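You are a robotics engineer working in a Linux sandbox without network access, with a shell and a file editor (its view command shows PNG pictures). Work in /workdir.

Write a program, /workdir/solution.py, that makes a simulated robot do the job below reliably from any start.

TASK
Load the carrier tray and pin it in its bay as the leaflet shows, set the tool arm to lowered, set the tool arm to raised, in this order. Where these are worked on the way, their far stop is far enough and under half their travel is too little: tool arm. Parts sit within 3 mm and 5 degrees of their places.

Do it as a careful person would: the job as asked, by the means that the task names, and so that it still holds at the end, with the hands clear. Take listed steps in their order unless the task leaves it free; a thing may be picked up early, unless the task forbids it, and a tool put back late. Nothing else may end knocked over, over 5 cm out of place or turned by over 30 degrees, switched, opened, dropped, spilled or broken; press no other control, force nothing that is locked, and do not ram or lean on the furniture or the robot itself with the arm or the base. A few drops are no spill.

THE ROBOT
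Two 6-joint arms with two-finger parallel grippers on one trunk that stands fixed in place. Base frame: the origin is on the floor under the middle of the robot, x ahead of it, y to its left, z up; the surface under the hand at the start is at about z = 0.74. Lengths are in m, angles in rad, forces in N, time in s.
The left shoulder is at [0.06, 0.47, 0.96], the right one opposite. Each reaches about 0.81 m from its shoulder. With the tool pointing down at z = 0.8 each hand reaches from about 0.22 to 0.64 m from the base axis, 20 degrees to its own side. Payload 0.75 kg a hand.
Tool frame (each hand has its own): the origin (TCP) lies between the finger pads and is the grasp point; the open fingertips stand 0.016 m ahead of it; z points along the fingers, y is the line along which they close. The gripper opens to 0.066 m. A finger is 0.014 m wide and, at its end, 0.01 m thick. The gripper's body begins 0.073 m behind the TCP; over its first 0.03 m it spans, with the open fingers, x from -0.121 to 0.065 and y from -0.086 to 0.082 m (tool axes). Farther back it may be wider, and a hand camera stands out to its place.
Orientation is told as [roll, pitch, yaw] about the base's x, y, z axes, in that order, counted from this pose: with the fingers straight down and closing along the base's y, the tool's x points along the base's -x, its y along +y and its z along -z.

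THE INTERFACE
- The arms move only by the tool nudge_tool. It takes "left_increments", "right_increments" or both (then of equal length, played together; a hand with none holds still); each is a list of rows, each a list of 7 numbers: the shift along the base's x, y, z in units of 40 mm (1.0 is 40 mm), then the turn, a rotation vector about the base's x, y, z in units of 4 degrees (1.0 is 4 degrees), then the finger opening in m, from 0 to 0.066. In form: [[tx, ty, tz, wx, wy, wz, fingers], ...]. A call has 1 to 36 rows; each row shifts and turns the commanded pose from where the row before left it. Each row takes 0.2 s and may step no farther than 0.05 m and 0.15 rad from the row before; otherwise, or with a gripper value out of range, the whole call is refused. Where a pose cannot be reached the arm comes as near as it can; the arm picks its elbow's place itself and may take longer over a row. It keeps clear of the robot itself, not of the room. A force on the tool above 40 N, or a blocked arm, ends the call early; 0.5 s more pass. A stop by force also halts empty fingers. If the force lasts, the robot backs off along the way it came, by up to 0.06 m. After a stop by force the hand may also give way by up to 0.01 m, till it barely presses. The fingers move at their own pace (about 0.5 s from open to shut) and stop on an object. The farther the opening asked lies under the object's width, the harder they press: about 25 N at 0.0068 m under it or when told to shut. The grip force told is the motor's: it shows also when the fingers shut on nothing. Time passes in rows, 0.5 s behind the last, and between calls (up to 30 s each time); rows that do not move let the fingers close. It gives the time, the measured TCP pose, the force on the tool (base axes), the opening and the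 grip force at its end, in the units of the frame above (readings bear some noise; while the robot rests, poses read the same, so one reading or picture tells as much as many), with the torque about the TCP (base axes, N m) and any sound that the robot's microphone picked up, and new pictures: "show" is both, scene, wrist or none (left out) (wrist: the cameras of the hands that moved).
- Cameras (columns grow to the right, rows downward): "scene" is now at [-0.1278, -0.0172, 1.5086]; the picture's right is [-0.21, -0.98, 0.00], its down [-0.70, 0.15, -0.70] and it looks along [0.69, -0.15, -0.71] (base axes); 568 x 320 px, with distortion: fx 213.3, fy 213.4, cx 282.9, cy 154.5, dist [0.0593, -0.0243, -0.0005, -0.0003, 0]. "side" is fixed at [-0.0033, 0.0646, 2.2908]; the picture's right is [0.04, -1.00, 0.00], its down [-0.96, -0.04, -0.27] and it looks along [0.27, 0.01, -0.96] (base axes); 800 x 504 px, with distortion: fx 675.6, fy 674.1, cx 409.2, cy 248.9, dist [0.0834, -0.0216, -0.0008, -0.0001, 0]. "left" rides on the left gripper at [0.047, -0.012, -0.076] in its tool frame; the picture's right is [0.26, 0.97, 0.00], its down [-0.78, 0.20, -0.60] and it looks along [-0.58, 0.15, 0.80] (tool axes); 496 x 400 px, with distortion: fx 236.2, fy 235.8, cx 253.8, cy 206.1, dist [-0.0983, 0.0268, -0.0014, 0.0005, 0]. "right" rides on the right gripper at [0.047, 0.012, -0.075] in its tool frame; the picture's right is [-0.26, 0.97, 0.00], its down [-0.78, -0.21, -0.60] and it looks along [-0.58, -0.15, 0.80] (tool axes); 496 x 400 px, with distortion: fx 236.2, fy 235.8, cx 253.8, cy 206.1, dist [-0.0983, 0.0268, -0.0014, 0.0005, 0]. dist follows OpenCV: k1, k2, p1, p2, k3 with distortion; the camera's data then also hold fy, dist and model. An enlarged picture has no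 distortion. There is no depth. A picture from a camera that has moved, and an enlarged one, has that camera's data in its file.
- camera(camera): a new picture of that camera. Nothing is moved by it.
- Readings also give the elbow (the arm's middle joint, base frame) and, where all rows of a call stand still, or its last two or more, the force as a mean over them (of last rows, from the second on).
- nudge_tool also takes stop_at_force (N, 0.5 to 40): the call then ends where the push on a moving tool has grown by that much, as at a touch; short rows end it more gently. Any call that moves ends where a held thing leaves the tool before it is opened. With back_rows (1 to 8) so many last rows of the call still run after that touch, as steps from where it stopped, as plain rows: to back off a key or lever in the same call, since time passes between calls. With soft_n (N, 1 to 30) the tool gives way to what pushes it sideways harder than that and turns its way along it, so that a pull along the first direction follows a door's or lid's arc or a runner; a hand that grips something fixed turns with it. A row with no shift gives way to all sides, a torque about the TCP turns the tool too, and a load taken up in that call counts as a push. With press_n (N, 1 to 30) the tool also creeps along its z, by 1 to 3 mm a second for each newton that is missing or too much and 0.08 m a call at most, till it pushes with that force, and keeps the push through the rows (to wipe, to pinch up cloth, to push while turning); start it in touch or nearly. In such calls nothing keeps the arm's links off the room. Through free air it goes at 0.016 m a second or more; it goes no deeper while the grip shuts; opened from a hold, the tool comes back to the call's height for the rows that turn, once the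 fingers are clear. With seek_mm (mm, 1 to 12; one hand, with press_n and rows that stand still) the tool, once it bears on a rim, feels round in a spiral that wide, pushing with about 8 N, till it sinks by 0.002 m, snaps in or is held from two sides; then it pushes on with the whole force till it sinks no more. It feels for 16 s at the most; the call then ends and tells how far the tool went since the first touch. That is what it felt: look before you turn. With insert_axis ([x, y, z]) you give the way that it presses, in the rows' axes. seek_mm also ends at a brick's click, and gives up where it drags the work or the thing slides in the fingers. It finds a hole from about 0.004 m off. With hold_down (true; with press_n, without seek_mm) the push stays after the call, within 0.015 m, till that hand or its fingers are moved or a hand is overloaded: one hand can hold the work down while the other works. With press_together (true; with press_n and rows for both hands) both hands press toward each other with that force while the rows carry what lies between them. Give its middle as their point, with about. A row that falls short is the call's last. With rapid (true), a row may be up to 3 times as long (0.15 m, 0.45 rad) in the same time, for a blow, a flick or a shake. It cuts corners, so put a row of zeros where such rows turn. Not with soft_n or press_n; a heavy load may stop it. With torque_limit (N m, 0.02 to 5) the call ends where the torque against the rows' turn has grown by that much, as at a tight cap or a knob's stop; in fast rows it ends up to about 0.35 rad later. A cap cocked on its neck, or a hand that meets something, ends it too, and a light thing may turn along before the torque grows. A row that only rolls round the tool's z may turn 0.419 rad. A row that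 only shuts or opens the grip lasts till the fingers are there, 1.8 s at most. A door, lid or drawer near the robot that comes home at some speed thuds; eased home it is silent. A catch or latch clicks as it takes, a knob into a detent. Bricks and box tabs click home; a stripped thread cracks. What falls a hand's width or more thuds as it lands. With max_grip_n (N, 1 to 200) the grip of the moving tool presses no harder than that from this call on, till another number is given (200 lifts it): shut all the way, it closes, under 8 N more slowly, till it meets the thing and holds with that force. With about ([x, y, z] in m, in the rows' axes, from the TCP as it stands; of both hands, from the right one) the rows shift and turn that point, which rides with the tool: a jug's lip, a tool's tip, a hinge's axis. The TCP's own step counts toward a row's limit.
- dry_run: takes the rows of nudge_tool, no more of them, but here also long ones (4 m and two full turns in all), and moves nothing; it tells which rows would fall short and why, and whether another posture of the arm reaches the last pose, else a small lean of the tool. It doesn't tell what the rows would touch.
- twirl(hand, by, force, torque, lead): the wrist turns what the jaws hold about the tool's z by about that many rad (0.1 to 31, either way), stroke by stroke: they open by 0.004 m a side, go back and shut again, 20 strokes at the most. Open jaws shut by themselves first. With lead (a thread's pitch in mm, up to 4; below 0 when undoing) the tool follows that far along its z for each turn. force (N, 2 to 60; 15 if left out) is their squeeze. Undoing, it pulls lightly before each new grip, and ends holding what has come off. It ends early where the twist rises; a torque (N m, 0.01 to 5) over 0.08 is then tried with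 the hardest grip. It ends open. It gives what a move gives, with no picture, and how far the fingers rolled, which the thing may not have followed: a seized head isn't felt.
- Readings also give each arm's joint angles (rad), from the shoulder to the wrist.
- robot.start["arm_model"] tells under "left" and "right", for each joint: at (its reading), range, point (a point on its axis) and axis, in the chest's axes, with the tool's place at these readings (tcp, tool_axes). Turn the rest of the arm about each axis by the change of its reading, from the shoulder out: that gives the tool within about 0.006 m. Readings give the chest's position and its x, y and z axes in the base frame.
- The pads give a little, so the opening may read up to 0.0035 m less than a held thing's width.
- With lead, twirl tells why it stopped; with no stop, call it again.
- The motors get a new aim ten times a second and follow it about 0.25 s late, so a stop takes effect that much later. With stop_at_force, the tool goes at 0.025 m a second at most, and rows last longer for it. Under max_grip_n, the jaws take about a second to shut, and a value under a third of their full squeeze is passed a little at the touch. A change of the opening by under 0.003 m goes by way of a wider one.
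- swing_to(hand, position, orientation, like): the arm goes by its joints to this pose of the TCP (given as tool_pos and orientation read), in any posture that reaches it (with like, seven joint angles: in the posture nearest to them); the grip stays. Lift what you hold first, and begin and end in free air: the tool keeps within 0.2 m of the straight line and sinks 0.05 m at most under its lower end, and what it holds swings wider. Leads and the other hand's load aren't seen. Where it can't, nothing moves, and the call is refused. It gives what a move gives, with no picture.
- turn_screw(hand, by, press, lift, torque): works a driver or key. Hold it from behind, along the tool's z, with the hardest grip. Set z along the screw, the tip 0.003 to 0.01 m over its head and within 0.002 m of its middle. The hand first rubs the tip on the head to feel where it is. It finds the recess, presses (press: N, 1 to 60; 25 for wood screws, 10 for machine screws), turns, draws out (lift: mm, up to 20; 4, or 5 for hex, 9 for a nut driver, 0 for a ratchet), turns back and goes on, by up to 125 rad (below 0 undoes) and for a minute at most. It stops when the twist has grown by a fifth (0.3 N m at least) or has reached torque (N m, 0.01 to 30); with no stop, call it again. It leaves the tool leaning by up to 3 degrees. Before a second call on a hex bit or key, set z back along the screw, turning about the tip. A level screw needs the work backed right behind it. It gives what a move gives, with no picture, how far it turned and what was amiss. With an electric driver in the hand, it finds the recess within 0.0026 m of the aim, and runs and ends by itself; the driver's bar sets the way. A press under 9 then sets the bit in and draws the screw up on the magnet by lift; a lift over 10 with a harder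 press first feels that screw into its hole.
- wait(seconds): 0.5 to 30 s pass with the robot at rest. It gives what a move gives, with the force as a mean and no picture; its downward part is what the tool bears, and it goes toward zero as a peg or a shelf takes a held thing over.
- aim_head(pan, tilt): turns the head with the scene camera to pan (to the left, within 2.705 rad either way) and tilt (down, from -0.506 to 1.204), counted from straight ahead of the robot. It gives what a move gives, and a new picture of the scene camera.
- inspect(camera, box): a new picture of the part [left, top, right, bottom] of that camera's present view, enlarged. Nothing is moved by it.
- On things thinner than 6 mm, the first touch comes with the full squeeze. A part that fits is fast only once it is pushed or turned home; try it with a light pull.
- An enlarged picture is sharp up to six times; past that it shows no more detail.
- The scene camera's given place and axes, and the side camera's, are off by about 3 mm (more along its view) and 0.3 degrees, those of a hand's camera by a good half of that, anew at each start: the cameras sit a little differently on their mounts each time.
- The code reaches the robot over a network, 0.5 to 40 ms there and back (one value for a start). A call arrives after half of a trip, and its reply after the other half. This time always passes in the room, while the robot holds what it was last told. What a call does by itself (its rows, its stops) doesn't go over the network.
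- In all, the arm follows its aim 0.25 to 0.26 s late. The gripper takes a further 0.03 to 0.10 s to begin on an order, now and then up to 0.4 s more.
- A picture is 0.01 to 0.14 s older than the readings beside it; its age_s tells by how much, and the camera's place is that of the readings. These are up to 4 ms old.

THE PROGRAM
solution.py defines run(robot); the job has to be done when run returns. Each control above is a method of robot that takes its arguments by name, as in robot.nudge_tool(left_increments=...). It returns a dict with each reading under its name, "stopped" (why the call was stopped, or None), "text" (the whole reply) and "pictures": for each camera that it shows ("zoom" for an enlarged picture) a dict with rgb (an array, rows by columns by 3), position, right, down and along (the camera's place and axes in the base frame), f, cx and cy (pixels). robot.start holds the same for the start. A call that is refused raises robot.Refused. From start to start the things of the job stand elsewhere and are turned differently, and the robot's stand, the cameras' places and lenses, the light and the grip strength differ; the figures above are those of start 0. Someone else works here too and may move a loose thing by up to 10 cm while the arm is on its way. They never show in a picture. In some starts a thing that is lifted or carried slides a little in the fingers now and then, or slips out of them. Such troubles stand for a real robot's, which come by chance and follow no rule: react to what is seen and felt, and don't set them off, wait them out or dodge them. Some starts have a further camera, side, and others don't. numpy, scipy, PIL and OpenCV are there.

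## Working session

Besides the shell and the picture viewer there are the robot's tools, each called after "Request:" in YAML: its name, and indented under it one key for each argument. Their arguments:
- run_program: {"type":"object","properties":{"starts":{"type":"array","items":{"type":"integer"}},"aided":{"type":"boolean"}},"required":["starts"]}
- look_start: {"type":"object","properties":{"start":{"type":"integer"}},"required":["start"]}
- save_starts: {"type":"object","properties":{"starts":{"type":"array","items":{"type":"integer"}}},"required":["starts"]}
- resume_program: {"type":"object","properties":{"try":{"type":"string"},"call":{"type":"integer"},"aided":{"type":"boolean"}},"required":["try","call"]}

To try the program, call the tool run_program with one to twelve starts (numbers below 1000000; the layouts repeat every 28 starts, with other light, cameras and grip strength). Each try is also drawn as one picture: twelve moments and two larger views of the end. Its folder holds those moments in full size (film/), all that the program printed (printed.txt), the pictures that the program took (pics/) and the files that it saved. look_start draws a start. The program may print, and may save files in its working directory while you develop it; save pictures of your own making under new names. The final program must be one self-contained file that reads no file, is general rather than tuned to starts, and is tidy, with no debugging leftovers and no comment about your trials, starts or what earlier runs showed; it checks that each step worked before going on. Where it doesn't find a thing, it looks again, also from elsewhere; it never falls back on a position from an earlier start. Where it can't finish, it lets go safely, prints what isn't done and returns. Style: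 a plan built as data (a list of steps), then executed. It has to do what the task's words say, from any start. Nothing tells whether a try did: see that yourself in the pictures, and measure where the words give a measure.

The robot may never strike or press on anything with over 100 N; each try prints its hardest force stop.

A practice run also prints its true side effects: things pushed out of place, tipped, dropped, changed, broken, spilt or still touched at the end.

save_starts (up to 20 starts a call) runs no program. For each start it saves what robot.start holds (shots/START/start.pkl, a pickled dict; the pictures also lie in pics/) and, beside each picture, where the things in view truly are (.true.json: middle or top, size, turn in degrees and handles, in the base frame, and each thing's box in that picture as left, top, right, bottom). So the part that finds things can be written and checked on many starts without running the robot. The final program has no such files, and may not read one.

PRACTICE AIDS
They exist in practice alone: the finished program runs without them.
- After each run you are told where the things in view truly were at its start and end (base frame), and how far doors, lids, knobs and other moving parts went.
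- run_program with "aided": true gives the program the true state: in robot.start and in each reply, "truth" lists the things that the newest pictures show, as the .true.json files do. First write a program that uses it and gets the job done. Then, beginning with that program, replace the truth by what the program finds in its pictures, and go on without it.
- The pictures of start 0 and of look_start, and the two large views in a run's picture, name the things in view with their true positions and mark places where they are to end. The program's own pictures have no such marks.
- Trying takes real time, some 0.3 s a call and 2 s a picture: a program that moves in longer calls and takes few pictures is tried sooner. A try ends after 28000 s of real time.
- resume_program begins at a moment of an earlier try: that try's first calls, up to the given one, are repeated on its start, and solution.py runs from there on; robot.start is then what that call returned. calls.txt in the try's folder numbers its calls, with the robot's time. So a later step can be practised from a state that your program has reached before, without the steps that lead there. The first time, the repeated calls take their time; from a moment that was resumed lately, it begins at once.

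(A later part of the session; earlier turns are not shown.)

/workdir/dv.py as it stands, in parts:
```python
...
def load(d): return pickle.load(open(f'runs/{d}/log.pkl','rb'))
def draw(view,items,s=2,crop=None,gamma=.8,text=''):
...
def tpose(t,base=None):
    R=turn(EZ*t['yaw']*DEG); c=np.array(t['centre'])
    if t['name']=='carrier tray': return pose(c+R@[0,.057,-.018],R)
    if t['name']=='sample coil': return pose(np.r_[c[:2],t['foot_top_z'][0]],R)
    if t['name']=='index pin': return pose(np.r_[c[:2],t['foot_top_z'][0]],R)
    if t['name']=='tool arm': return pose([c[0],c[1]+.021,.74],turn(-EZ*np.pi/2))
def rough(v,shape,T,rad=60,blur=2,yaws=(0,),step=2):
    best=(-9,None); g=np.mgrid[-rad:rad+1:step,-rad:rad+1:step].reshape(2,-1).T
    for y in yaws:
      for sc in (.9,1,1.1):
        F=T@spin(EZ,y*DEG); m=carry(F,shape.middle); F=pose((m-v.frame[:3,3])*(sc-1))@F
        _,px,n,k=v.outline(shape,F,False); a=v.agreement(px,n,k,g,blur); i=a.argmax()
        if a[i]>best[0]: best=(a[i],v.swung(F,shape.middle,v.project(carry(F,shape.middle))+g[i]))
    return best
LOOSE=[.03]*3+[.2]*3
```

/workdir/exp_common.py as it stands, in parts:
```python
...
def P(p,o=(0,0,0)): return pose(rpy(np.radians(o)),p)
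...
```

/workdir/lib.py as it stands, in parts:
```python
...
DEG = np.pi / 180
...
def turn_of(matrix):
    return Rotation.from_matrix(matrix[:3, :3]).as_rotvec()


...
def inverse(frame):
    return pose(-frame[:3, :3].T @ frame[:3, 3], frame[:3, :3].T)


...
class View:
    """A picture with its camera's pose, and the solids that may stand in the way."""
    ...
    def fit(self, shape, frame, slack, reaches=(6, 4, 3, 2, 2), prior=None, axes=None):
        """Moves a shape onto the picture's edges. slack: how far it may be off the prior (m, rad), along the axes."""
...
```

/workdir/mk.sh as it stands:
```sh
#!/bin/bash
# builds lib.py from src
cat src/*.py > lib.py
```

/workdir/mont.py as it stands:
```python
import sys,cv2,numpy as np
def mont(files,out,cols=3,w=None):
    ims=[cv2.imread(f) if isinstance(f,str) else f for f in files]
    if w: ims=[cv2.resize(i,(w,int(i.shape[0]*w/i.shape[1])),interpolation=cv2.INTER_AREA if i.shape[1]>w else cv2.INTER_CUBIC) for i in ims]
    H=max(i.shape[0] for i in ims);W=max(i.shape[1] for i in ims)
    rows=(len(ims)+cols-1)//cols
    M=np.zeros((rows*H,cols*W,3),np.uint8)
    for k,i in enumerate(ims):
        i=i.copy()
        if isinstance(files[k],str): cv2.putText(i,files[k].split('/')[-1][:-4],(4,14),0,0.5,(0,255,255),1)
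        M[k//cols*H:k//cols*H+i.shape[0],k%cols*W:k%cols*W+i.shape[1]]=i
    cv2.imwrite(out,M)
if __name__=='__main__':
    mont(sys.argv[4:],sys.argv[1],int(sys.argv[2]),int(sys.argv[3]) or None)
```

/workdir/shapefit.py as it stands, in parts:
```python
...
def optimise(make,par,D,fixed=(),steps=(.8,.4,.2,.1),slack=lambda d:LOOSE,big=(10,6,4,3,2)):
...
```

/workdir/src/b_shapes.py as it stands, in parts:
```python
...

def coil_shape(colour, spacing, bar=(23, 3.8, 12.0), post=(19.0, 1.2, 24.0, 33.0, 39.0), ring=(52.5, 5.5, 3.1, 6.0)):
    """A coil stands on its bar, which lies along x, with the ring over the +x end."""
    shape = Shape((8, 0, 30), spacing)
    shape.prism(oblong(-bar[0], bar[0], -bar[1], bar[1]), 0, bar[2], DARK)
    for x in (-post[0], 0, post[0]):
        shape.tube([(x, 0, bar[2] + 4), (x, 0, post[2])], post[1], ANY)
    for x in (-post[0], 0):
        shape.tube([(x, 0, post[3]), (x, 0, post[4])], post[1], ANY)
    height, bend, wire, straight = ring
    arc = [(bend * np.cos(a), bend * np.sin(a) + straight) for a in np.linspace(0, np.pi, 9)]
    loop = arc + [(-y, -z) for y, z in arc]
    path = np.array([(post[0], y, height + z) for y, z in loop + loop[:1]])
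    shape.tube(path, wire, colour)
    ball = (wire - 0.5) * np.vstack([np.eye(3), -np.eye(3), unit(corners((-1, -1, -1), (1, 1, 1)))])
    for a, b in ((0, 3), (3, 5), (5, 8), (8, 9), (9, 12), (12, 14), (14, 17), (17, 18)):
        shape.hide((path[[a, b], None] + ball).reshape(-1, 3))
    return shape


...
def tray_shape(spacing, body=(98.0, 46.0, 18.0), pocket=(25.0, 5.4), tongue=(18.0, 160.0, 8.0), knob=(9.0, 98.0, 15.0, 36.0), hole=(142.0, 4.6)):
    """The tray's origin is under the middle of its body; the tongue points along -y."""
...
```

```bash
cd /workdir; cat src/c_vision.py; cat dv.py shapefit.py
```

```text
# ---------------------------------------------------------------- finding shapes in pictures

@dataclass
class Match:
    frame: np.ndarray       # the thing's pose
    score: float            # the share of its visible outline that lies on edges of the picture
    count: int              # how many outline points were visible


class View:
    """A picture with its camera's pose, and the solids that may stand in the way."""

    def __init__(self, picture, frame=None, solids=()):
        given = pose(picture["position"], np.array([picture["right"], picture["down"], picture["along"]]).T)
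        given[:3, :3] = Rotation.from_matrix(given[:3, :3]).as_matrix()
        self.frame = given if frame is None else frame
        self.focal = np.array([picture["f"], picture.get("fy", picture["f"])])
        self.centre = np.array([picture["cx"], picture["cy"]])
        self.bend = np.array(picture.get("dist", [0, 0]))[:2]
        self.rgb, self.solids = picture["rgb"], list(solids)
        self.size = np.array(self.rgb.shape[1::-1])
        red, green, blue = cv2.GaussianBlur(self.rgb.astype(np.float32), (0, 0), 0.7).transpose(2, 0, 1)
        total = red + green + blue + 45
        light = 0.55 * total ** 0.3
        self.layers = np.dstack([-light, 1.8 * (red - green) / total, 3.0 * (blue - green) / total,
                                 3.0 * (red - blue) / total, light, light])
        self.slopes = None

    def project(self, points):
        local = carry(inverse(self.frame), points)
        flat = local[..., :2] / np.maximum(local[..., 2:], 1e-3)
        square = np.minimum((flat ** 2).sum(-1, keepdims=True), 3.0)
        return self.centre + self.focal * flat * (1 + self.bend[0] * square + self.bend[1] * square ** 2)

    def rays(self, pixels):
        flat = target = (np.asarray(pixels, float) - self.centre) / self.focal
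        for _ in range(5):
            square = (flat ** 2).sum(-1, keepdims=True)
            flat = target / (1 + self.bend[0] * square + self.bend[1] * square ** 2)
        return unit(np.concatenate([flat, np.ones_like(flat[..., :1])], -1) @ self.frame[:3, :3].T)

    def on_level(self, pixels, z):
        rays = self.rays(pixels)
        return self.frame[:3, 3] + rays * (z - self.frame[2, 3]) / np.minimum(rays[..., 2:], -0.05)

    def holds(self, pixels, margin=2):
        return ((pixels >= margin) & (pixels < self.size - 1 - margin)).all(-1)

    def outline(self, shape, frame, clip=True):
        """A shape's visible outline: points in the room, pixels, outward normals in the picture, kinds."""
        eye = self.frame[:3, 3]
        points, along, out, kinds = shape.outline(carry(inverse(frame), eye))
        points, along, out = carry(frame, points), along @ frame[:3, :3].T, out @ frame[:3, :3].T
        pixels = self.project(points)
        normals = unit(self.project(points + along * 1e-4) - pixels)[:, ::-1] * (1, -1)
        normals *= np.sign((normals * (self.project(points + out * 1e-4) - pixels)).sum(1, keepdims=True))
        keep = self.holds(pixels) if clip else np.ones(len(points), bool)
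        for solid in self.solids if clip else ():
            keep[keep] = ~solid.hides(points[keep], eye)
        return points[keep], pixels[keep], normals[keep], kinds[keep]

    def edges_near(self, pixels, normals, kinds, reach):
        """The offset of the best edge along each normal, and its strength from 0 to 1."""
        steps = np.arange(-reach - 1, reach + 1.01, 0.5)
        spots = (pixels[:, None] + normals[:, None] * steps[:, None]).astype(np.float32)
        profile = np.zeros(spots.shape[:2], np.float32)
        for kind in np.unique(kinds):
            rows = kinds == kind
            profile[rows] = cv2.remap(np.ascontiguousarray(self.layers[..., kind]), spots[rows], None,
                                      cv2.INTER_LINEAR, borderMode=cv2.BORDER_REPLICATE)
        fall = profile[:, :-2] - profile[:, 2:]
        fall = np.where((kinds == ANY)[:, None], np.abs(fall), fall)
        before, here, after = fall[:, :-2], fall[:, 1:-1], fall[:, 2:]
        steps = steps[2:-2]
        merit = np.where((here >= before) & (here > after), np.maximum(here, 0), 0) * np.exp(-0.5 * (steps / reach) ** 2)
        best, rows = merit.argmax(1), np.arange(len(pixels))
        before, here, after = before[rows, best], here[rows, best], after[rows, best]
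        offsets = steps[best] + 0.25 * np.clip((after - before) / np.maximum(2 * here - before - after, 1e-6), -1, 1)
        here = np.where(merit[rows, best] > 0, here, 0)
        return offsets, here ** 2 / (here ** 2 + 0.025 ** 2)

    def agreement(self, pixels, normals, kinds, offsets, blur):
        """For each offset, how well the picture's slopes agree with an outline that is moved by it."""
        if self.slopes is None or self.slopes[0] != blur:
            soft = cv2.GaussianBlur(self.layers, (0, 0), blur)
            slope = np.stack([np.gradient(soft, axis=1), np.gradient(soft, axis=0)], -1)
            slope /= np.sqrt((slope ** 2).sum(-1, keepdims=True) + (0.025 / blur) ** 2)
            slope[[0, -1]] = slope[:, [0, -1]] = 0
            self.slopes = blur, np.ascontiguousarray(slope).view(np.complex64).ravel()
        spots = np.rint(pixels).astype(np.int32) + np.rint(offsets).astype(np.int32)[:, None]
        index = (spots[..., 1].clip(0, self.size[1] - 1) * self.size[0] + spots[..., 0].clip(0, self.size[0] - 1)) * 6 + kinds
        slope = self.slopes[1][index]
        fall = -(slope.real * normals[:, 0].astype(np.float32) + slope.imag * normals[:, 1].astype(np.float32))
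        return np.where(kinds == ANY, np.abs(fall), fall).mean(1)

    def fit(self, shape, frame, slack, reaches=(6, 4, 3, 2, 2), prior=None, axes=None):
        """Moves a shape onto the picture's edges. slack: how far it may be off the prior (m, rad), along the axes."""
        prior = frame if prior is None else prior
        axes = np.eye(3) if axes is None else axes
        stiffness = np.kron(np.eye(2), axes.T) / np.array(slack)[:, None]
        grain = max(1.0, self.focal[0] / 900)
        for reach in reaches:
            points, pixels, normals, kinds = self.outline(shape, frame)
            if len(points) < 8:
                return Match(frame, 0.0, len(points))
            offsets, strength = self.edges_near(pixels, normals, kinds, round(reach * grain))
            middle = carry(frame, shape.middle)
            pull = np.stack([((self.project(points + axis * 1e-5) - pixels) * normals).sum(1) / 1e-5 for axis in np.eye(3)], 1)
            rates = np.c_[pull, np.cross(points - middle, pull)]
            away = stiffness @ np.r_[middle - carry(prior, shape.middle), turn_of(frame @ inverse(prior))]
            step = np.zeros(6)
            for spread in np.array([0.8, 0.5, 0.35, 0.3]) * reach * grain:
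                weights = strength / (1 + ((offsets - rates @ step) / spread) ** 2) ** 2
                step = np.linalg.solve((rates.T * weights) @ rates + stiffness.T @ stiffness,
                                       (rates.T * weights) @ offsets - stiffness.T @ away)
            frame = pose(middle + step[:3], turn(step[3:])) @ pose(-middle) @ frame
        misses = (offsets - rates @ step) / grain
        return Match(frame, float(np.mean(strength * np.exp(-0.5 * (misses / 1.0) ** 2))), len(points))

    def swung(self, frame, point, pixel):
        """The pose turned about the camera so that this point of it shows at the pixel."""
        eye = self.frame[:3, 3]
        return pose(eye, turn(np.cross(unit(carry(frame, point) - eye), self.rays(pixel)))) @ pose(-eye) @ frame
from lib import *
import pickle
from mont import mont
np.set_printoptions(precision=2,suppress=True,linewidth=200)
def load(d): return pickle.load(open(f'runs/{d}/log.pkl','rb'))
def draw(view,items,s=2,crop=None,gamma=.8,text=''):
    im=(255*(view.rgb[...,::-1]/255.)**gamma).astype(np.uint8)
    im=cv2.resize(im,None,fx=s,fy=s,interpolation=cv2.INTER_CUBIC); allp=[]
    for it in items:
        shape,frame=it[:2]; col=it[2] if len(it)>2 else (0,255,0)
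        _,px,n,k=view.outline(shape,frame); px=px*s+(s-1)/2; allp.append(px)
        for p in px: cv2.circle(im,tuple(np.int32(p*16)),14,col,-1,cv2.LINE_AA,4)
    if crop is not None and len(np.vstack(allp)):
        p=np.vstack(allp); a=np.maximum(p.min(0)-crop,0).astype(int); b=(p.max(0)+crop).astype(int); im=im[a[1]:b[1],a[0]:b[0]].copy()
    cv2.putText(im,text,(3,12),0,.45,(0,255,255),1)
    return im
def tpose(t,base=None):
    R=turn(EZ*t['yaw']*DEG); c=np.array(t['centre'])
    if t['name']=='carrier tray': return pose(c+R@[0,.057,-.018],R)
    if t['name']=='sample coil': return pose(np.r_[c[:2],t['foot_top_z'][0]],R)
    if t['name']=='index pin': return pose(np.r_[c[:2],t['foot_top_z'][0]],R)
    if t['name']=='tool arm': return pose([c[0],c[1]+.021,.74],turn(-EZ*np.pi/2))
def rough(v,shape,T,rad=60,blur=2,yaws=(0,),step=2):
    best=(-9,None); g=np.mgrid[-rad:rad+1:step,-rad:rad+1:step].reshape(2,-1).T
    for y in yaws:
      for sc in (.9,1,1.1):
        F=T@spin(EZ,y*DEG); m=carry(F,shape.middle); F=pose((m-v.frame[:3,3])*(sc-1))@F
        _,px,n,k=v.outline(shape,F,False); a=v.agreement(px,n,k,g,blur); i=a.argmax()
        if a[i]>best[0]: best=(a[i],v.swung(F,shape.middle,v.project(carry(F,shape.middle))+g[i]))
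    return best
LOOSE=[.03]*3+[.2]*3
from dv import *
def optimise(make,par,D,fixed=(),steps=(.8,.4,.2,.1),slack=lambda d:LOOSE,big=(10,6,4,3,2)):
    "D: list of [view,arg,frame,...]"
    def ev(par,reaches,keep=False):
        tot=0; cache={}
        for d in D:
            if d[1] not in cache: cache[d[1]]=make(d[1],par)
            m=d[0].fit(cache[d[1]],d[2],slack(d),reaches); tot+=m.score
            if keep: d[2]=m.frame; d[-1]=m.score
        return tot/len(D)
    for st in steps:
        ev(par,big,True); best=ev(par,(3,2),True); best=ev(par,(3,2))
        for k in par:
            for i in range(len(par[k])):
                if (k,i) in fixed: continue
                for sg in(1,-1):
                    ok=False
                    for _ in range(4):
                        p={a:list(b) for a,b in par.items()}; p[k][i]=round(p[k][i]+sg*st,2); s=ev(p,(3,2))
                        if s>best: best=s;par=p;ok=True
                        else: break
                    if ok: break
        print(st,round(best,3),par,flush=True)
    ev(par,big,True)
    return par
```

```bash
cd /workdir; cat kin.py exp_common.py; cat e4.py
```

```text
import numpy as np, pickle
from scipy.spatial.transform import Rotation as Rot
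def Rx(a): c,s=np.cos(a),np.sin(a); return np.array([[1,0,0],[0,c,-s],[0,s,c]])
def Ry(a): c,s=np.cos(a),np.sin(a); return np.array([[c,0,s],[0,1,0],[-s,0,c]])
def Rz(a): c,s=np.cos(a),np.sin(a); return np.array([[c,-s,0],[s,c,0],[0,0,1]])
DOWN=np.diag([-1.,1,-1])
def pose(R=np.eye(3),p=(0,0,0)):
    T=np.eye(4);T[:3,:3]=R;T[:3,3]=p;return T
def inv(T): return pose(T[:3,:3].T,-T[:3,:3].T@T[:3,3])
def rpy(o): return Rz(o[2])@Ry(o[1])@Rx(o[0])@DOWN
def rv(R): return Rot.from_matrix(R).as_rotvec()
def ex(w): return Rot.from_rotvec(w).as_matrix()
def read(r,h): return pose(rpy(r[h+'_orientation']),r[h+'_tool_pos'])
def joints(r,h): return np.array(r[h+'_joint angles'])[[0,1,3,4,5,6]]
UP,BEND,FORE,TOOL=0.30594,0.1962,0.3,0.1997
def fk(q,h,full=False):
    s=-1 if h=='left' else 1
    S=np.array([0.06,-0.47*s,0.96])
    R1=Rz(s*q[0]); E=S+R1@Ry(q[1]+BEND)@[0,0,UP]
    R3=R1@Ry(q[1]+q[2]); W=E+R3@[0,0,FORE]
    R=R3@Rz(s*q[3])@Ry(q[4])@Rz(s*q[5])
    T=pose(R,W+R[:,2]*TOOL)
    return (T,E,W) if full else T
def cam_pose(pic): return pose(np.array([pic['right'],pic['down'],pic['along']]).T,pic['position'])
def proj(pic,p):
    d=np.array(p)-pic['position']
    x,y,z=d@pic['right'],d@pic['down'],d@pic['along']
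    x=x/z;y=y/z
    k=pic.get('dist',[0]*5); r2=x*x+y*y; s=1+k[0]*r2+k[1]*r2*r2
    return np.stack([pic['cx']+pic['f']*x*s,pic['cy']+pic.get('fy',pic['f'])*y*s],-1)
def ik(T,h,flip=False):
    s=-1 if h=='left' else 1
    W=T[:3,3]-T[:3,2]*TOOL-[0.06,-0.47*s,0.96]
    a=np.arctan2(W[1],W[0]); r=np.hypot(W[0],W[1]); D=np.hypot(r,W[2])
    c=(UP*UP+D*D-FORE*FORE)/(2*UP*D)
    if c>=0.995: return None
    u=np.arctan2(r,W[2])-np.arccos(c); f=np.arctan2(r-UP*np.sin(u),W[2]-UP*np.cos(u))
    M=(Rz(a)@Ry(f)).T@T[:3,:3]; g=-1 if flip else 1
    return np.array([s*a,u-BEND,f-u+BEND,s*np.arctan2(g*M[1,2],g*M[0,2]),g*np.arccos(M[2,2]),s*np.arctan2(g*M[2,1],-g*M[2,0])])
def to_rpy(R): return Rot.from_matrix(R@DOWN).as_euler('xyz')
np.set_printoptions(precision=4,suppress=True,linewidth=200)
class Ex:
    def __init__(s,robot):
        s.robot=robot; s.r=robot.start; s.log=[]
        s.cmd={h:read(s.r,h) for h in('left','right')}; s.gap={'left':.066,'right':.066}
    def move(s,h,T,gap=None,step=0.03,tail=0,tag='',n=None,**kw):
        if gap is not None: s.gap[h]=gap
        d=T[:3,3]-s.cmd[h][:3,3]; w=rv(T[:3,:3]@s.cmd[h][:3,:3].T)
        n=n or int(max(np.linalg.norm(d)/step,np.linalg.norm(w)/(step*4)))+1
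        rows=[[float(x) for x in list(d/n/.04)+list(np.degrees(w)/n/4)]+[s.gap[h]]]*n+[[0]*6+[s.gap[h]]]*tail
        while rows:
            s.r=s.robot.nudge_tool(**{h+'_increments':rows[:36]},**kw); rows=rows[36:]
        s.cmd[h]=T
        M=read(s.r,h)
        s.log.append(dict(kind='move',h=h,cmd=T,r=s.r,tag=tag))
        print(tag,h,'t',s.r['time_s'],'pos',M[:3,3],'err mm',(M[:3,3]-T[:3,3])*1000,'deg',np.degrees(rv(M[:3,:3]@T[:3,:3].T)),'F',s.r[h+'_wrist_force'],'gap',s.r[h+'_finger_gap'],s.r['stopped'])
        return M
    def shot(s,cam,box=None,tag=''):
        r=s.robot.camera(camera=cam) if box is None else s.robot.inspect(camera=cam,box=[int(b) for b in box])
        pic=list(r['pictures'].values())[0]
        s.log.append(dict(kind='pic',cam=cam,pic=pic,r=s.r,truth=r.get('truth'),tag=tag,box=box))
        return pic
    def zoom(s,cam,pic,p,half,tag=''):
        u,v=proj(pic,p); H,W=pic['rgb'].shape[:2]; hv=half*H/W
        u=np.clip(u,half,W-half); v=np.clip(v,hv,H-hv)
        return s.shot(cam,[u-half,v-hv,u+half,v+hv],tag)
    def save(s): pickle.dump(s.log,open('log.pkl','wb'))
def P(p,o=(0,0,0)): return pose(rpy(np.radians(o)),p)
def swing(e,h,T,tag='',q=None):
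    q=ik(T,h) if q is None else q
    e.r=e.robot.swing_to(hand=h,position=[float(x) for x in T[:3,3]],orientation=[float(x) for x in to_rpy(T[:3,:3])],like=[float(x) for x in np.insert(q,2,0)])
    e.cmd[h]=T; e.log.append(dict(kind='move',h=h,cmd=T,r=e.r,tag='swing'))
def jmove(e,h,q0,q1,tag='',step=0.12,**kw):
    n=int(np.abs(q1-q0).max()/step)+1; rows=[];T0=e.cmd[h]
    while True:
        Ts=[T0]+[fk(q0+(q1-q0)*k/n,h) for k in range(1,n+1)]
        rows=[[float(x) for x in list((b[:3,3]-a[:3,3])/.04)+list(np.degrees(rv(b[:3,:3]@a[:3,:3].T))/4)]+[e.gap[h]] for a,b in zip(Ts,Ts[1:])]
        A=np.array(rows)
        if np.linalg.norm(A[:,:3],axis=1).max()<1.2 and np.linalg.norm(A[:,3:6],axis=1).max()<2.1: break
        n+=1
    while rows:
        e.r=e.robot.nudge_tool(**{h+'_increments':rows[:36]},**kw); rows=rows[36:]
    e.cmd[h]=Ts[-1]; e.log.append(dict(kind='move',h=h,cmd=Ts[-1],qc=q1,dq=q1-q0,r=e.r,tag=tag))
import time
def run(robot):
    e=Ex(robot); rng=np.random.default_rng(1)
    swing(e,'right',P([0.22,-0.62,1.12])); print(e.r['text'])
    swing(e,'left',P([0.22,0.62,1.12]))
    r=robot.aim_head(pan=0.0,tilt=0.9); sc=r['pictures']['scene']
    T=r['truth']; tray=[t for t in T if t['name']=='carrier tray'][0]; bay=np.array([t for t in T if t['name']=='tool arm'][0]['centre'])
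    c=np.array(tray['centre'])+Rz(np.radians(tray['yaw']))@[0,0.057,0]
    e.zoom('scene',sc,tray['centre'],47,'tray')
    q=ik(e.cmd['left'],'left'); n=0
    C=np.array([-0.58,0.15,0.80])
    while n<22:
        R=ex(rng.normal(size=3)*[.35,.35,0])@Rz(rng.uniform(-np.pi,np.pi))@DOWN
        d=rng.uniform(.17,.3); v=R@(C+[.35,0,.1]); v/=np.linalg.norm(v)
        p=c-v*d-R@[0.047,-0.012,-0.076]
        X=pose(R,p); q1=ik(X,'left')
        if q1 is None or np.abs(q1[[3,5]]).max()>2.7 or not .3<q1[4]<2.1 or q1[2]>2.9 or v[2]>-.6: continue
        ok=True
        for k in np.linspace(0,1,12):
            X=fk(q+(q1-q)*k,'left'); pts=np.array([[0,0,.02],[-.13,0,-.09],[0,.09,-.08],[0,-.09,-.08],[.07,0,-.08],[0,0,-.2]])@X[:3,:3].T+X[:3,3]
            if pts[:,2].min()<.83 or pts[:,0].max()>.64 or pts[:,1].min()<bay[1]+.15: ok=False
        if not ok: continue
        jmove(e,'left',q,q1,'view'); q=q1; n+=1
        e.shot('left',tag='view')
        if n%4==0:
            q1=q+rng.choice([-1,1],6)*np.array([.02,.06,.04,.05,.04,.05]); jmove(e,'left',q,q1,'small'); q=q1
            e.shot('left',tag='view')
    jmove(e,'left',q,ik(P([0.22,0.62,1.12]),'left'))
    p=np.array([0.3,-0.2,1.08]); v=p-sc['position']; v/=np.linalg.norm(v)
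    z=np.cross(v,[0,0,1.]); z/=np.linalg.norm(z); z=-z*np.sign(z[1])*-1
    for x in (v,np.cross(v,z)):
        R=np.array([x,np.cross(z,x),z]).T; X=pose(R,p+z*.1)
        swing(e,'right',X)
        sc=e.shot('scene'); e.zoom('scene',sc,p,85,'grip')
        e.move('right',X,gap=0.02,tail=3); e.zoom('scene',sc,p+z*.04,50,'grip'); e.move('right',X,gap=0.066,tail=3)
    e.save()
```

```bash
cd /workdir; sed -i 's/bar=(23, 3.8, 12.0), post=(19.0, 1.2, 24.0, 33.0, 39.0), ring=(52.5, 5.5, 3.1, 6.0)/bar=(23, 3.8, 11.5), post=(19.6, 1.2, 24.0, 33.0, 39.0), ring=(50.9, 5.5, 3.3, 5.8)/' src/b_shapes.py; ./mk.sh
cat > t3.py <<'E'
from dv import *
import kin
L=load('008_start6')
for e in L[:8]: print(e['kind'],e['tag'],e.get('cam'))
pics=[e for e in L if e['kind']=='pic' and e['tag']=='view']
print(len(pics)); 
for t in pics[0]['truth']: print(t)
print({k:v for k,v in pics[0]['pic'].items() if k!='rgb'})
T=[e for e in L if e['kind']=='pic'][0]['truth']
tray=tpose([t for t in T if t['name']=='carrier tray'][0])
sh=tray_shape(5)
ims=[]
for e in pics[:12]:
    v=View(e['pic']); s,F=rough(v,sh,tray,40,2.5,(-4,0,4)); m=v.fit(sh,F,LOOSE,(10,8,6,4,3,2,2))
    ims.append(draw(v,[(sh,m.frame)],1,text='%.2f'%m.score))
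mont(ims,'pics/m.png',4,496)
E
rm -f pics/m.png; timeout 200 python t3.py
```

```text
move swing None
move swing None
pic tray scene
move view None
pic view left
move view None
pic view left
move view None
27
{'name': 'carrier tray', 'centre': [0.446, 0.445, 0.758], 'size': [0.196, 0.206, 0.036], 'yaw': -162.0, 'tilt': 0, 'foot_top_z': [0.74, 0.776]}
{'name': 'sample coil', 'centre': [0.39, -0.098, 0.773], 'size': [0.046, 0.017, 0.067], 'yaw': 11.0, 'tilt': 0, 'foot_top_z': [0.74, 0.807]}
{'name': 'sample coil', 'centre': [0.387, 0.091, 0.783], 'size': [0.046, 0.017, 0.067], 'yaw': -127.0, 'tilt': 0, 'foot_top_z': [0.75, 0.817]}
{'name': 'sample coil', 'centre': [0.413, 0.022, 0.783], 'size': [0.046, 0.017, 0.067], 'yaw': 4.0, 'tilt': 0, 'foot_top_z': [0.75, 0.817]}
{'name': 'sample coil', 'centre': [0.544, 0.081, 0.783], 'size': [0.046, 0.017, 0.067], 'yaw': 164.0, 'tilt': 0, 'foot_top_z': [0.75, 0.817]}
{'name': 'sample coil', 'centre': [0.675, -0.159, 0.773], 'size': [0.046, 0.017, 0.067], 'yaw': 153.0, 'tilt': 0, 'foot_top_z': [0.74, 0.807]}
{'name': 'sample coil', 'centre': [0.29, -0.185, 0.773], 'size': [0.046, 0.017, 0.067], 'yaw': -102.0, 'tilt': 0, 'foot_top_z': [0.74, 0.807]}
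{'name': 'index pin', 'centre': [0.484, 0.225, 0.76], 'size': [0.02, 0.02, 0.041], 'yaw': -12.0, 'tilt': 0, 'foot_top_z': [0.74, 0.781]}
{'name': 'tool arm', 'centre': [0.555, 0.029, 0.981], 'handles': [[0.555, -0.119, 0.938]], 'moves': 'slides', 'axis': [0.0, 0.0, -1.0], 'now': 0.0, 'shut_open': [0.0, 0.08]}
{'name': 'leaflet', 'centre': [0.752, 0.403, 0.873], 'size': [0.42, 0.193, 0.265], 'yaw': -100.0, 'tilt': 0, 'foot_top_z': [0.74, 1.005]}
{'name': 'fourth feeler', 'centre': [0.533, 0.091, 0.913], 'moves': 'slides', 'axis': [0.0, 0.0, 1.0], 'now': -0.0, 'shut_open': [0.0, 0.007]}
{'name': 'sixth feeler', 'centre': [0.533, -0.031, 0.913], 'moves': 'slides', 'axis': [0.0, 0.0, 1.0], 'now': -0.0, 'shut_open': [0.0, 0.007]}
{'position': array([0.54, 0.35, 0.94]), 'right': array([-0.86, -0.47,  0.18]), 'down': array([-0.24,  0.7 ,  0.67]), 'along': array([-0.45,  0.53, -0.72]), 'f': 236.2, 'cx': 253.8, 'cy': 206.1, 'fy': 235.8, 'dist': array([-0.1 ,  0.03, -0.  ,  0.  ,  0.  ]), 'model': 'radial', 'age_s': 0.045}
```

View /workdir/pics/m.png

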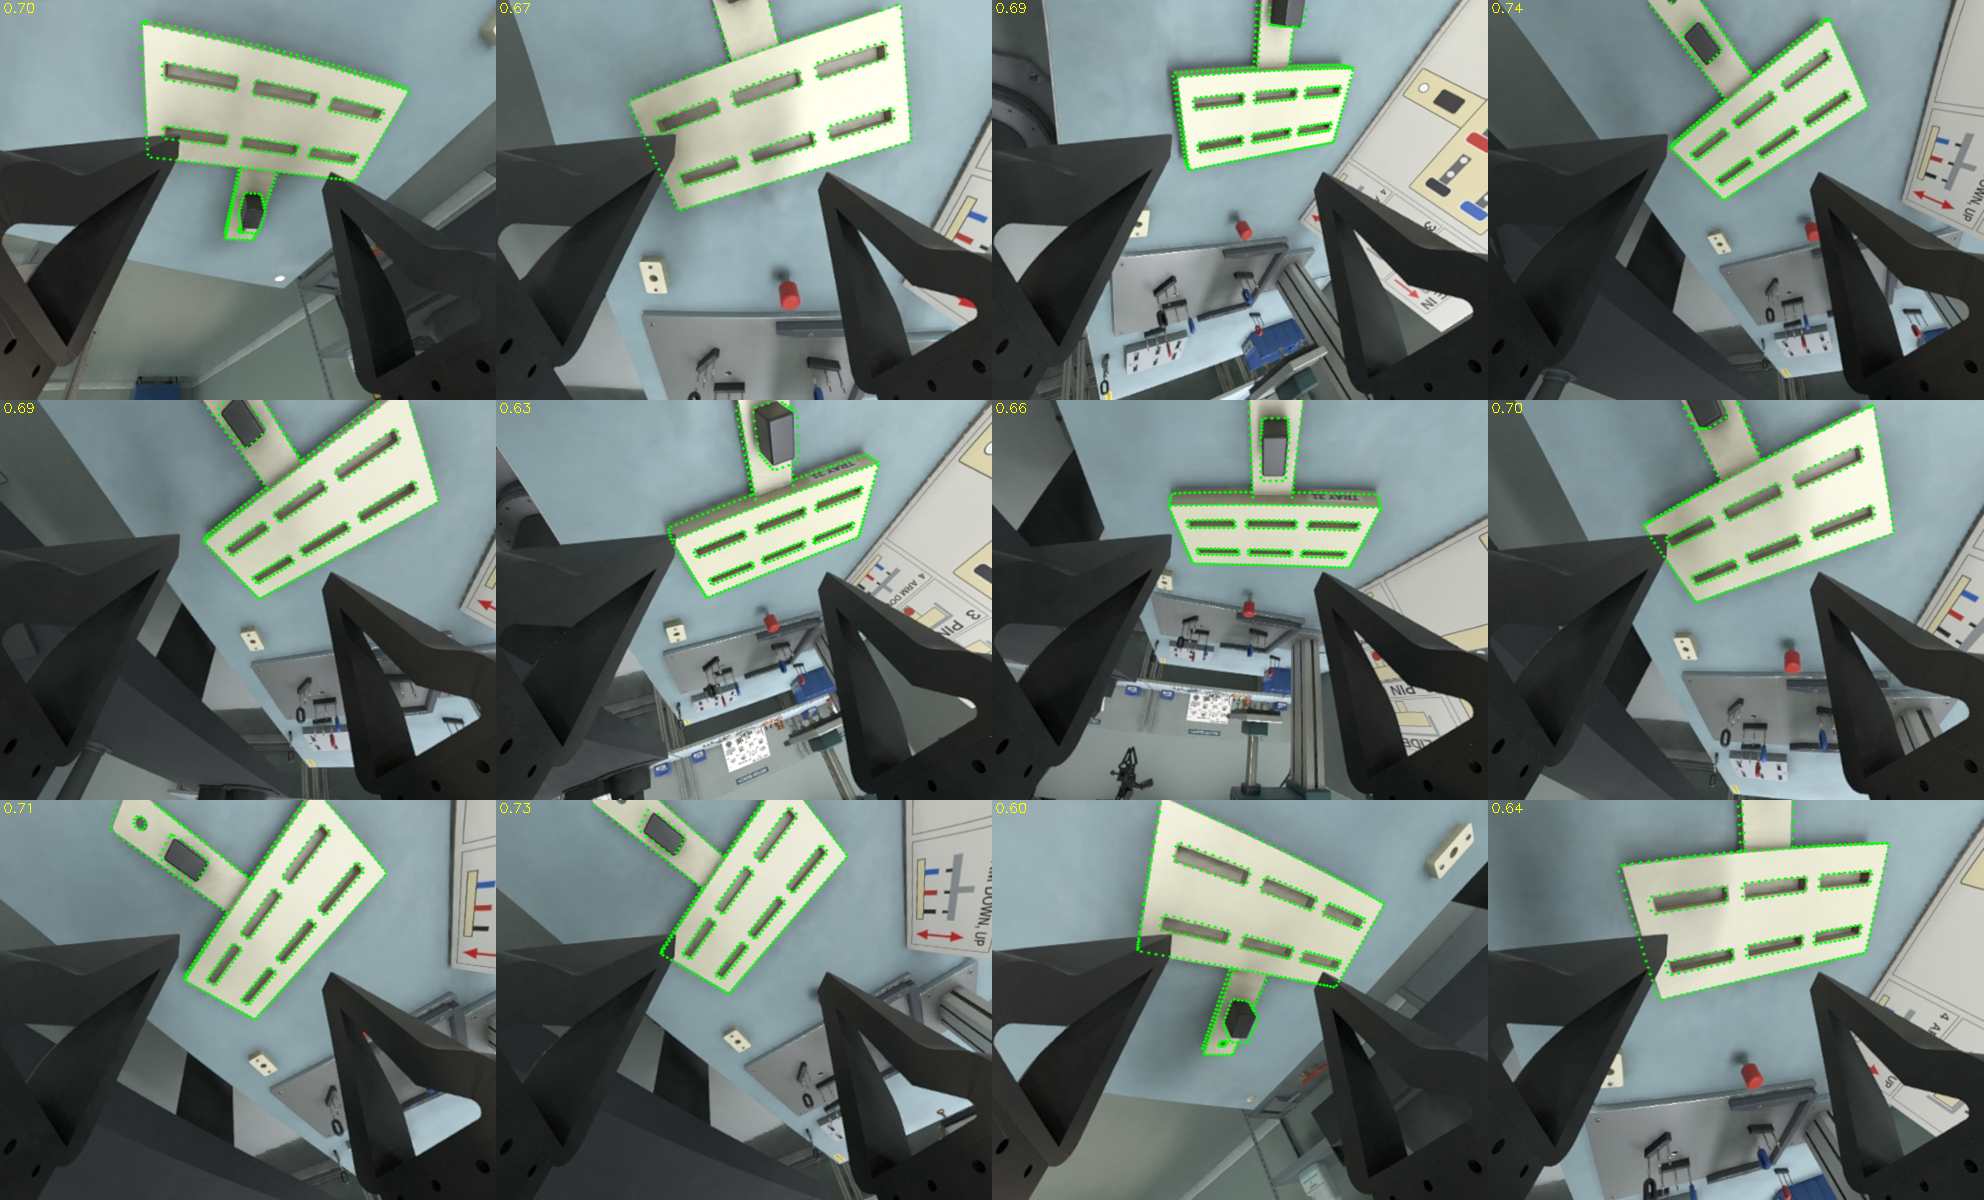

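```bash
cd /workdir; cat > t4.py <<'E'
from shapefit import *
D=[]
sh=tray_shape(5)
for run in('008_start6','008_start16'):
    L=load(run); P=[e for e in L if e['kind']=='pic']
    tray=tpose([t for t in P[0]['truth'] if t['name']=='carrier tray'][0])
    for i,e in enumerate(L):
        if e['kind']!='pic' or e['tag']!='view': continue
        v=View(e['pic']); s,F=rough(v,sh,tray,40,2.5,(-4,0,4)); m=v.fit(sh,F,LOOSE,(10,8,6,4,3,2,2))
        D.append([v,0,m.frame,run,i,tray,m.score])
print([round(d[-1],2) for d in D])
par=dict(body=[98,46,18],pocket=[25,5.4],tongue=[18,160,8],knob=[9,98,15,36],hole=[142,4.6])
G=[d for d in D if d[-1]>.5][::2]
par=optimise(lambda a,p:tray_shape(5,**p),par,G,fixed=[('body',0)],steps=(.8,.4,.2),big=(4,3,2))
sh=tray_shape(3,**par)
for d in D:
    m=d[0].fit(sh,d[2],LOOSE,(5,4,3,2,2,2)); d[2]=m.frame; d[-1]=m.score
pickle.dump([(d[0].frame,)+tuple(d[2:]) for d in D],open('trayviews.pkl','wb'))
print([round(d[-1],2) for d in D])
E
time timeout 550 python t4.py
```

```text
[0.7, 0.67, 0.69, 0.74, 0.69, 0.63, 0.66, 0.7, 0.71, 0.73, 0.6, 0.64, 0.62, 0.66, 0.64, 0.65, 0.73, 0.69, 0.68, 0.67, 0.77, 0.65, 0.73, 0.69, 0.64, 0.61, 0.71, 0.52, 0.57, 0.68, 0.74, 0.7, 0.72, 0.59, 0.74, 0.6, 0.62, 0.69, 0.66, 0.52, 0.56, 0.6, 0.65, 0.69, 0.69, 0.53, 0.68, 0.61, 0.67, 0.71, 0.63, 0.63, 0.6, 0.52]
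0.8 0.815 {'body': [98, 46.8, 21.2], 'pocket': [24.2, 4.6], 'tongue': [18.8, 160, 8.8], 'knob': [8.2, 98, 14.2, 33.6], 'hole': [142, 4.6]}
0.4 0.838 {'body': [98, 46.4, 22.0], 'pocket': [24.2, 4.6], 'tongue': [18.4, 160.4, 8.8], 'knob': [8.2, 97.2, 14.2, 33.6], 'hole': [142, 4.2]}
0.2 0.84 {'body': [98, 46.4, 21.8], 'pocket': [24.0, 4.6], 'tongue': [18.4, 160.4, 8.8], 'knob': [8.2, 97.0, 14.2, 33.8], 'hole': [142, 4.2]}
[0.83, 0.85, 0.88, 0.89, 0.86, 0.85, 0.87, 0.86, 0.87, 0.86, 0.85, 0.85, 0.83, 0.85, 0.85, 0.8, 0.86, 0.88, 0.86, 0.86, 0.88, 0.88, 0.87, 0.85, 0.86, 0.8, 0.89, 0.68, 0.76, 0.84, 0.82, 0.79, 0.84, 0.83, 0.87, 0.83, 0.84, 0.81, 0.81, 0.67, 0.79, 0.78, 0.76, 0.81, 0.8, 0.71, 0.84, 0.81, 0.81, 0.81, 0.84, 0.84, 0.74, 0.7]
real	1m9.792s
user	1m6.868s
sys	0m1.637s
```

```bash
cd /workdir; cat > t5.py <<'E'
from dv import *
par={'body': [98, 46.4, 21.8], 'pocket': [24.0, 4.6], 'tongue': [18.4, 160.4, 8.8], 'knob': [8.2, 97.0, 14.2, 33.8], 'hole': [142, 4.2]}
sh=tray_shape(6,**par)
ims=[]
for run in ('007_start9','007_start1'):
    L=load(run)
    for i,e in enumerate(L):
        if e['kind']=='pic': print(run,i,e['tag'],e['cam'],e['box'],round(e['pic']['f']))
E
timeout 100 python t5.py | grep -i -E "tray|pin|plate"
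```

```text
007_start9 3 tray scene [np.float64(125.06664615578802), np.float64(117.86312569782989), np.float64(219.06664615578802), np.float64(170.82087217670312)] 1395
007_start9 4 tray side [np.float64(164.88344364595605), np.float64(137.42814554938997), np.float64(364.88344364595605), np.float64(263.42814554938997)] 2711
007_start9 5 pin scene [np.float64(204.12473030863035), np.float64(118.77029532449325), np.float64(244.12473030863035), np.float64(141.30550659209888)] 3196
007_start9 6 pin side [np.float64(330.0345808700696), np.float64(174.85681941781198), np.float64(390.0345808700696), np.float64(212.656819417812)] 8980
007_start9 8 plate side [np.float64(274.98733394049344), np.float64(181.6203241622394), np.float64(594.9873339404935), np.float64(383.2203241622394)] 1691
007_start9 9 plate scene [np.float64(205.83720714103026), np.float64(120.59795449319572), np.float64(345.83720714103026), np.float64(199.47119392981543)] 931
007_start1 3 tray scene [np.float64(192.6809039900573), np.float64(126.8839390925471), np.float64(286.6809039900573), np.float64(179.84168557142033)] 1379
007_start1 4 tray side [np.float64(201.40947014203107), np.float64(264.24740887448195), np.float64(401.40947014203107), np.float64(390.24740887448195)] 2473
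007_start1 5 pin scene [np.float64(255.9586306210171), np.float64(183.6714246655289), np.float64(295.9586306210171), np.float64(206.20663593313452)] 3190
007_start1 6 pin side [np.float64(390.3934749773722), np.float64(361.1582020420765), np.float64(450.3934749773722), np.float64(398.95820204207644)] 8222
007_start1 8 plate side [np.float64(292.7794131718893), np.float64(182.47511406745684), np.float64(612.7794131718892), np.float64(384.07511406745687)] 1542
007_start1 9 plate scene [np.float64(243.37938803670312), np.float64(130.33157797451344), np.float64(383.3793880367031), np.float64(209.20481741113315)] 928
```

```bash
cd /workdir; cat > t5.py <<'E'
from dv import *
par={'body': [98, 46.4, 21.8], 'pocket': [24.0, 4.6], 'tongue': [18.4, 160.4, 8.8], 'knob': [8.2, 97.0, 14.2, 33.8], 'hole': [142, 4.2]}
sh=tray_shape(8,**par)
ims=[]
for run,idx in (('007_start9',3),('007_start1',3),('008_start6',2),('008_start16',2)):
    L=load(run); e=L[idx]
    tray=tpose([t for t in e['truth'] if t['name']=='carrier tray'][0])
    v=View(e['pic']); s,F=rough(v,sh,tray,20,2.5); m=v.fit(sh,F,[.03,.03,.003,.01,.01,.1],(10,8,6,4,3,2,2))
    print(m.score,(inverse(tray)@m.frame)[:3,3]*1000,turn_of(inverse(tray)@m.frame)/DEG)
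    ims.append(draw(v,[(sh,m.frame)],2,text='%.2f'%m.score,crop=20))
mont(ims,'pics/m.png',2,800)
E
rm -f pics/m.png; timeout 100 python t5.py
```

```text
0.8932518494667009 [ 4.53 -1.74 -0.1 ] [-0.06 -0.18 -0.42]
0.9015558025871715 [-0.13  6.49  3.04] [ 0.38  0.03 -0.08]
0.8922555131716686 [-0.16 -6.64 -3.61] [ 0.11  0.14 -0.14]
0.9055457473900832 [ 1.7  -1.11  5.18] [0.04 0.02 0.31]
```

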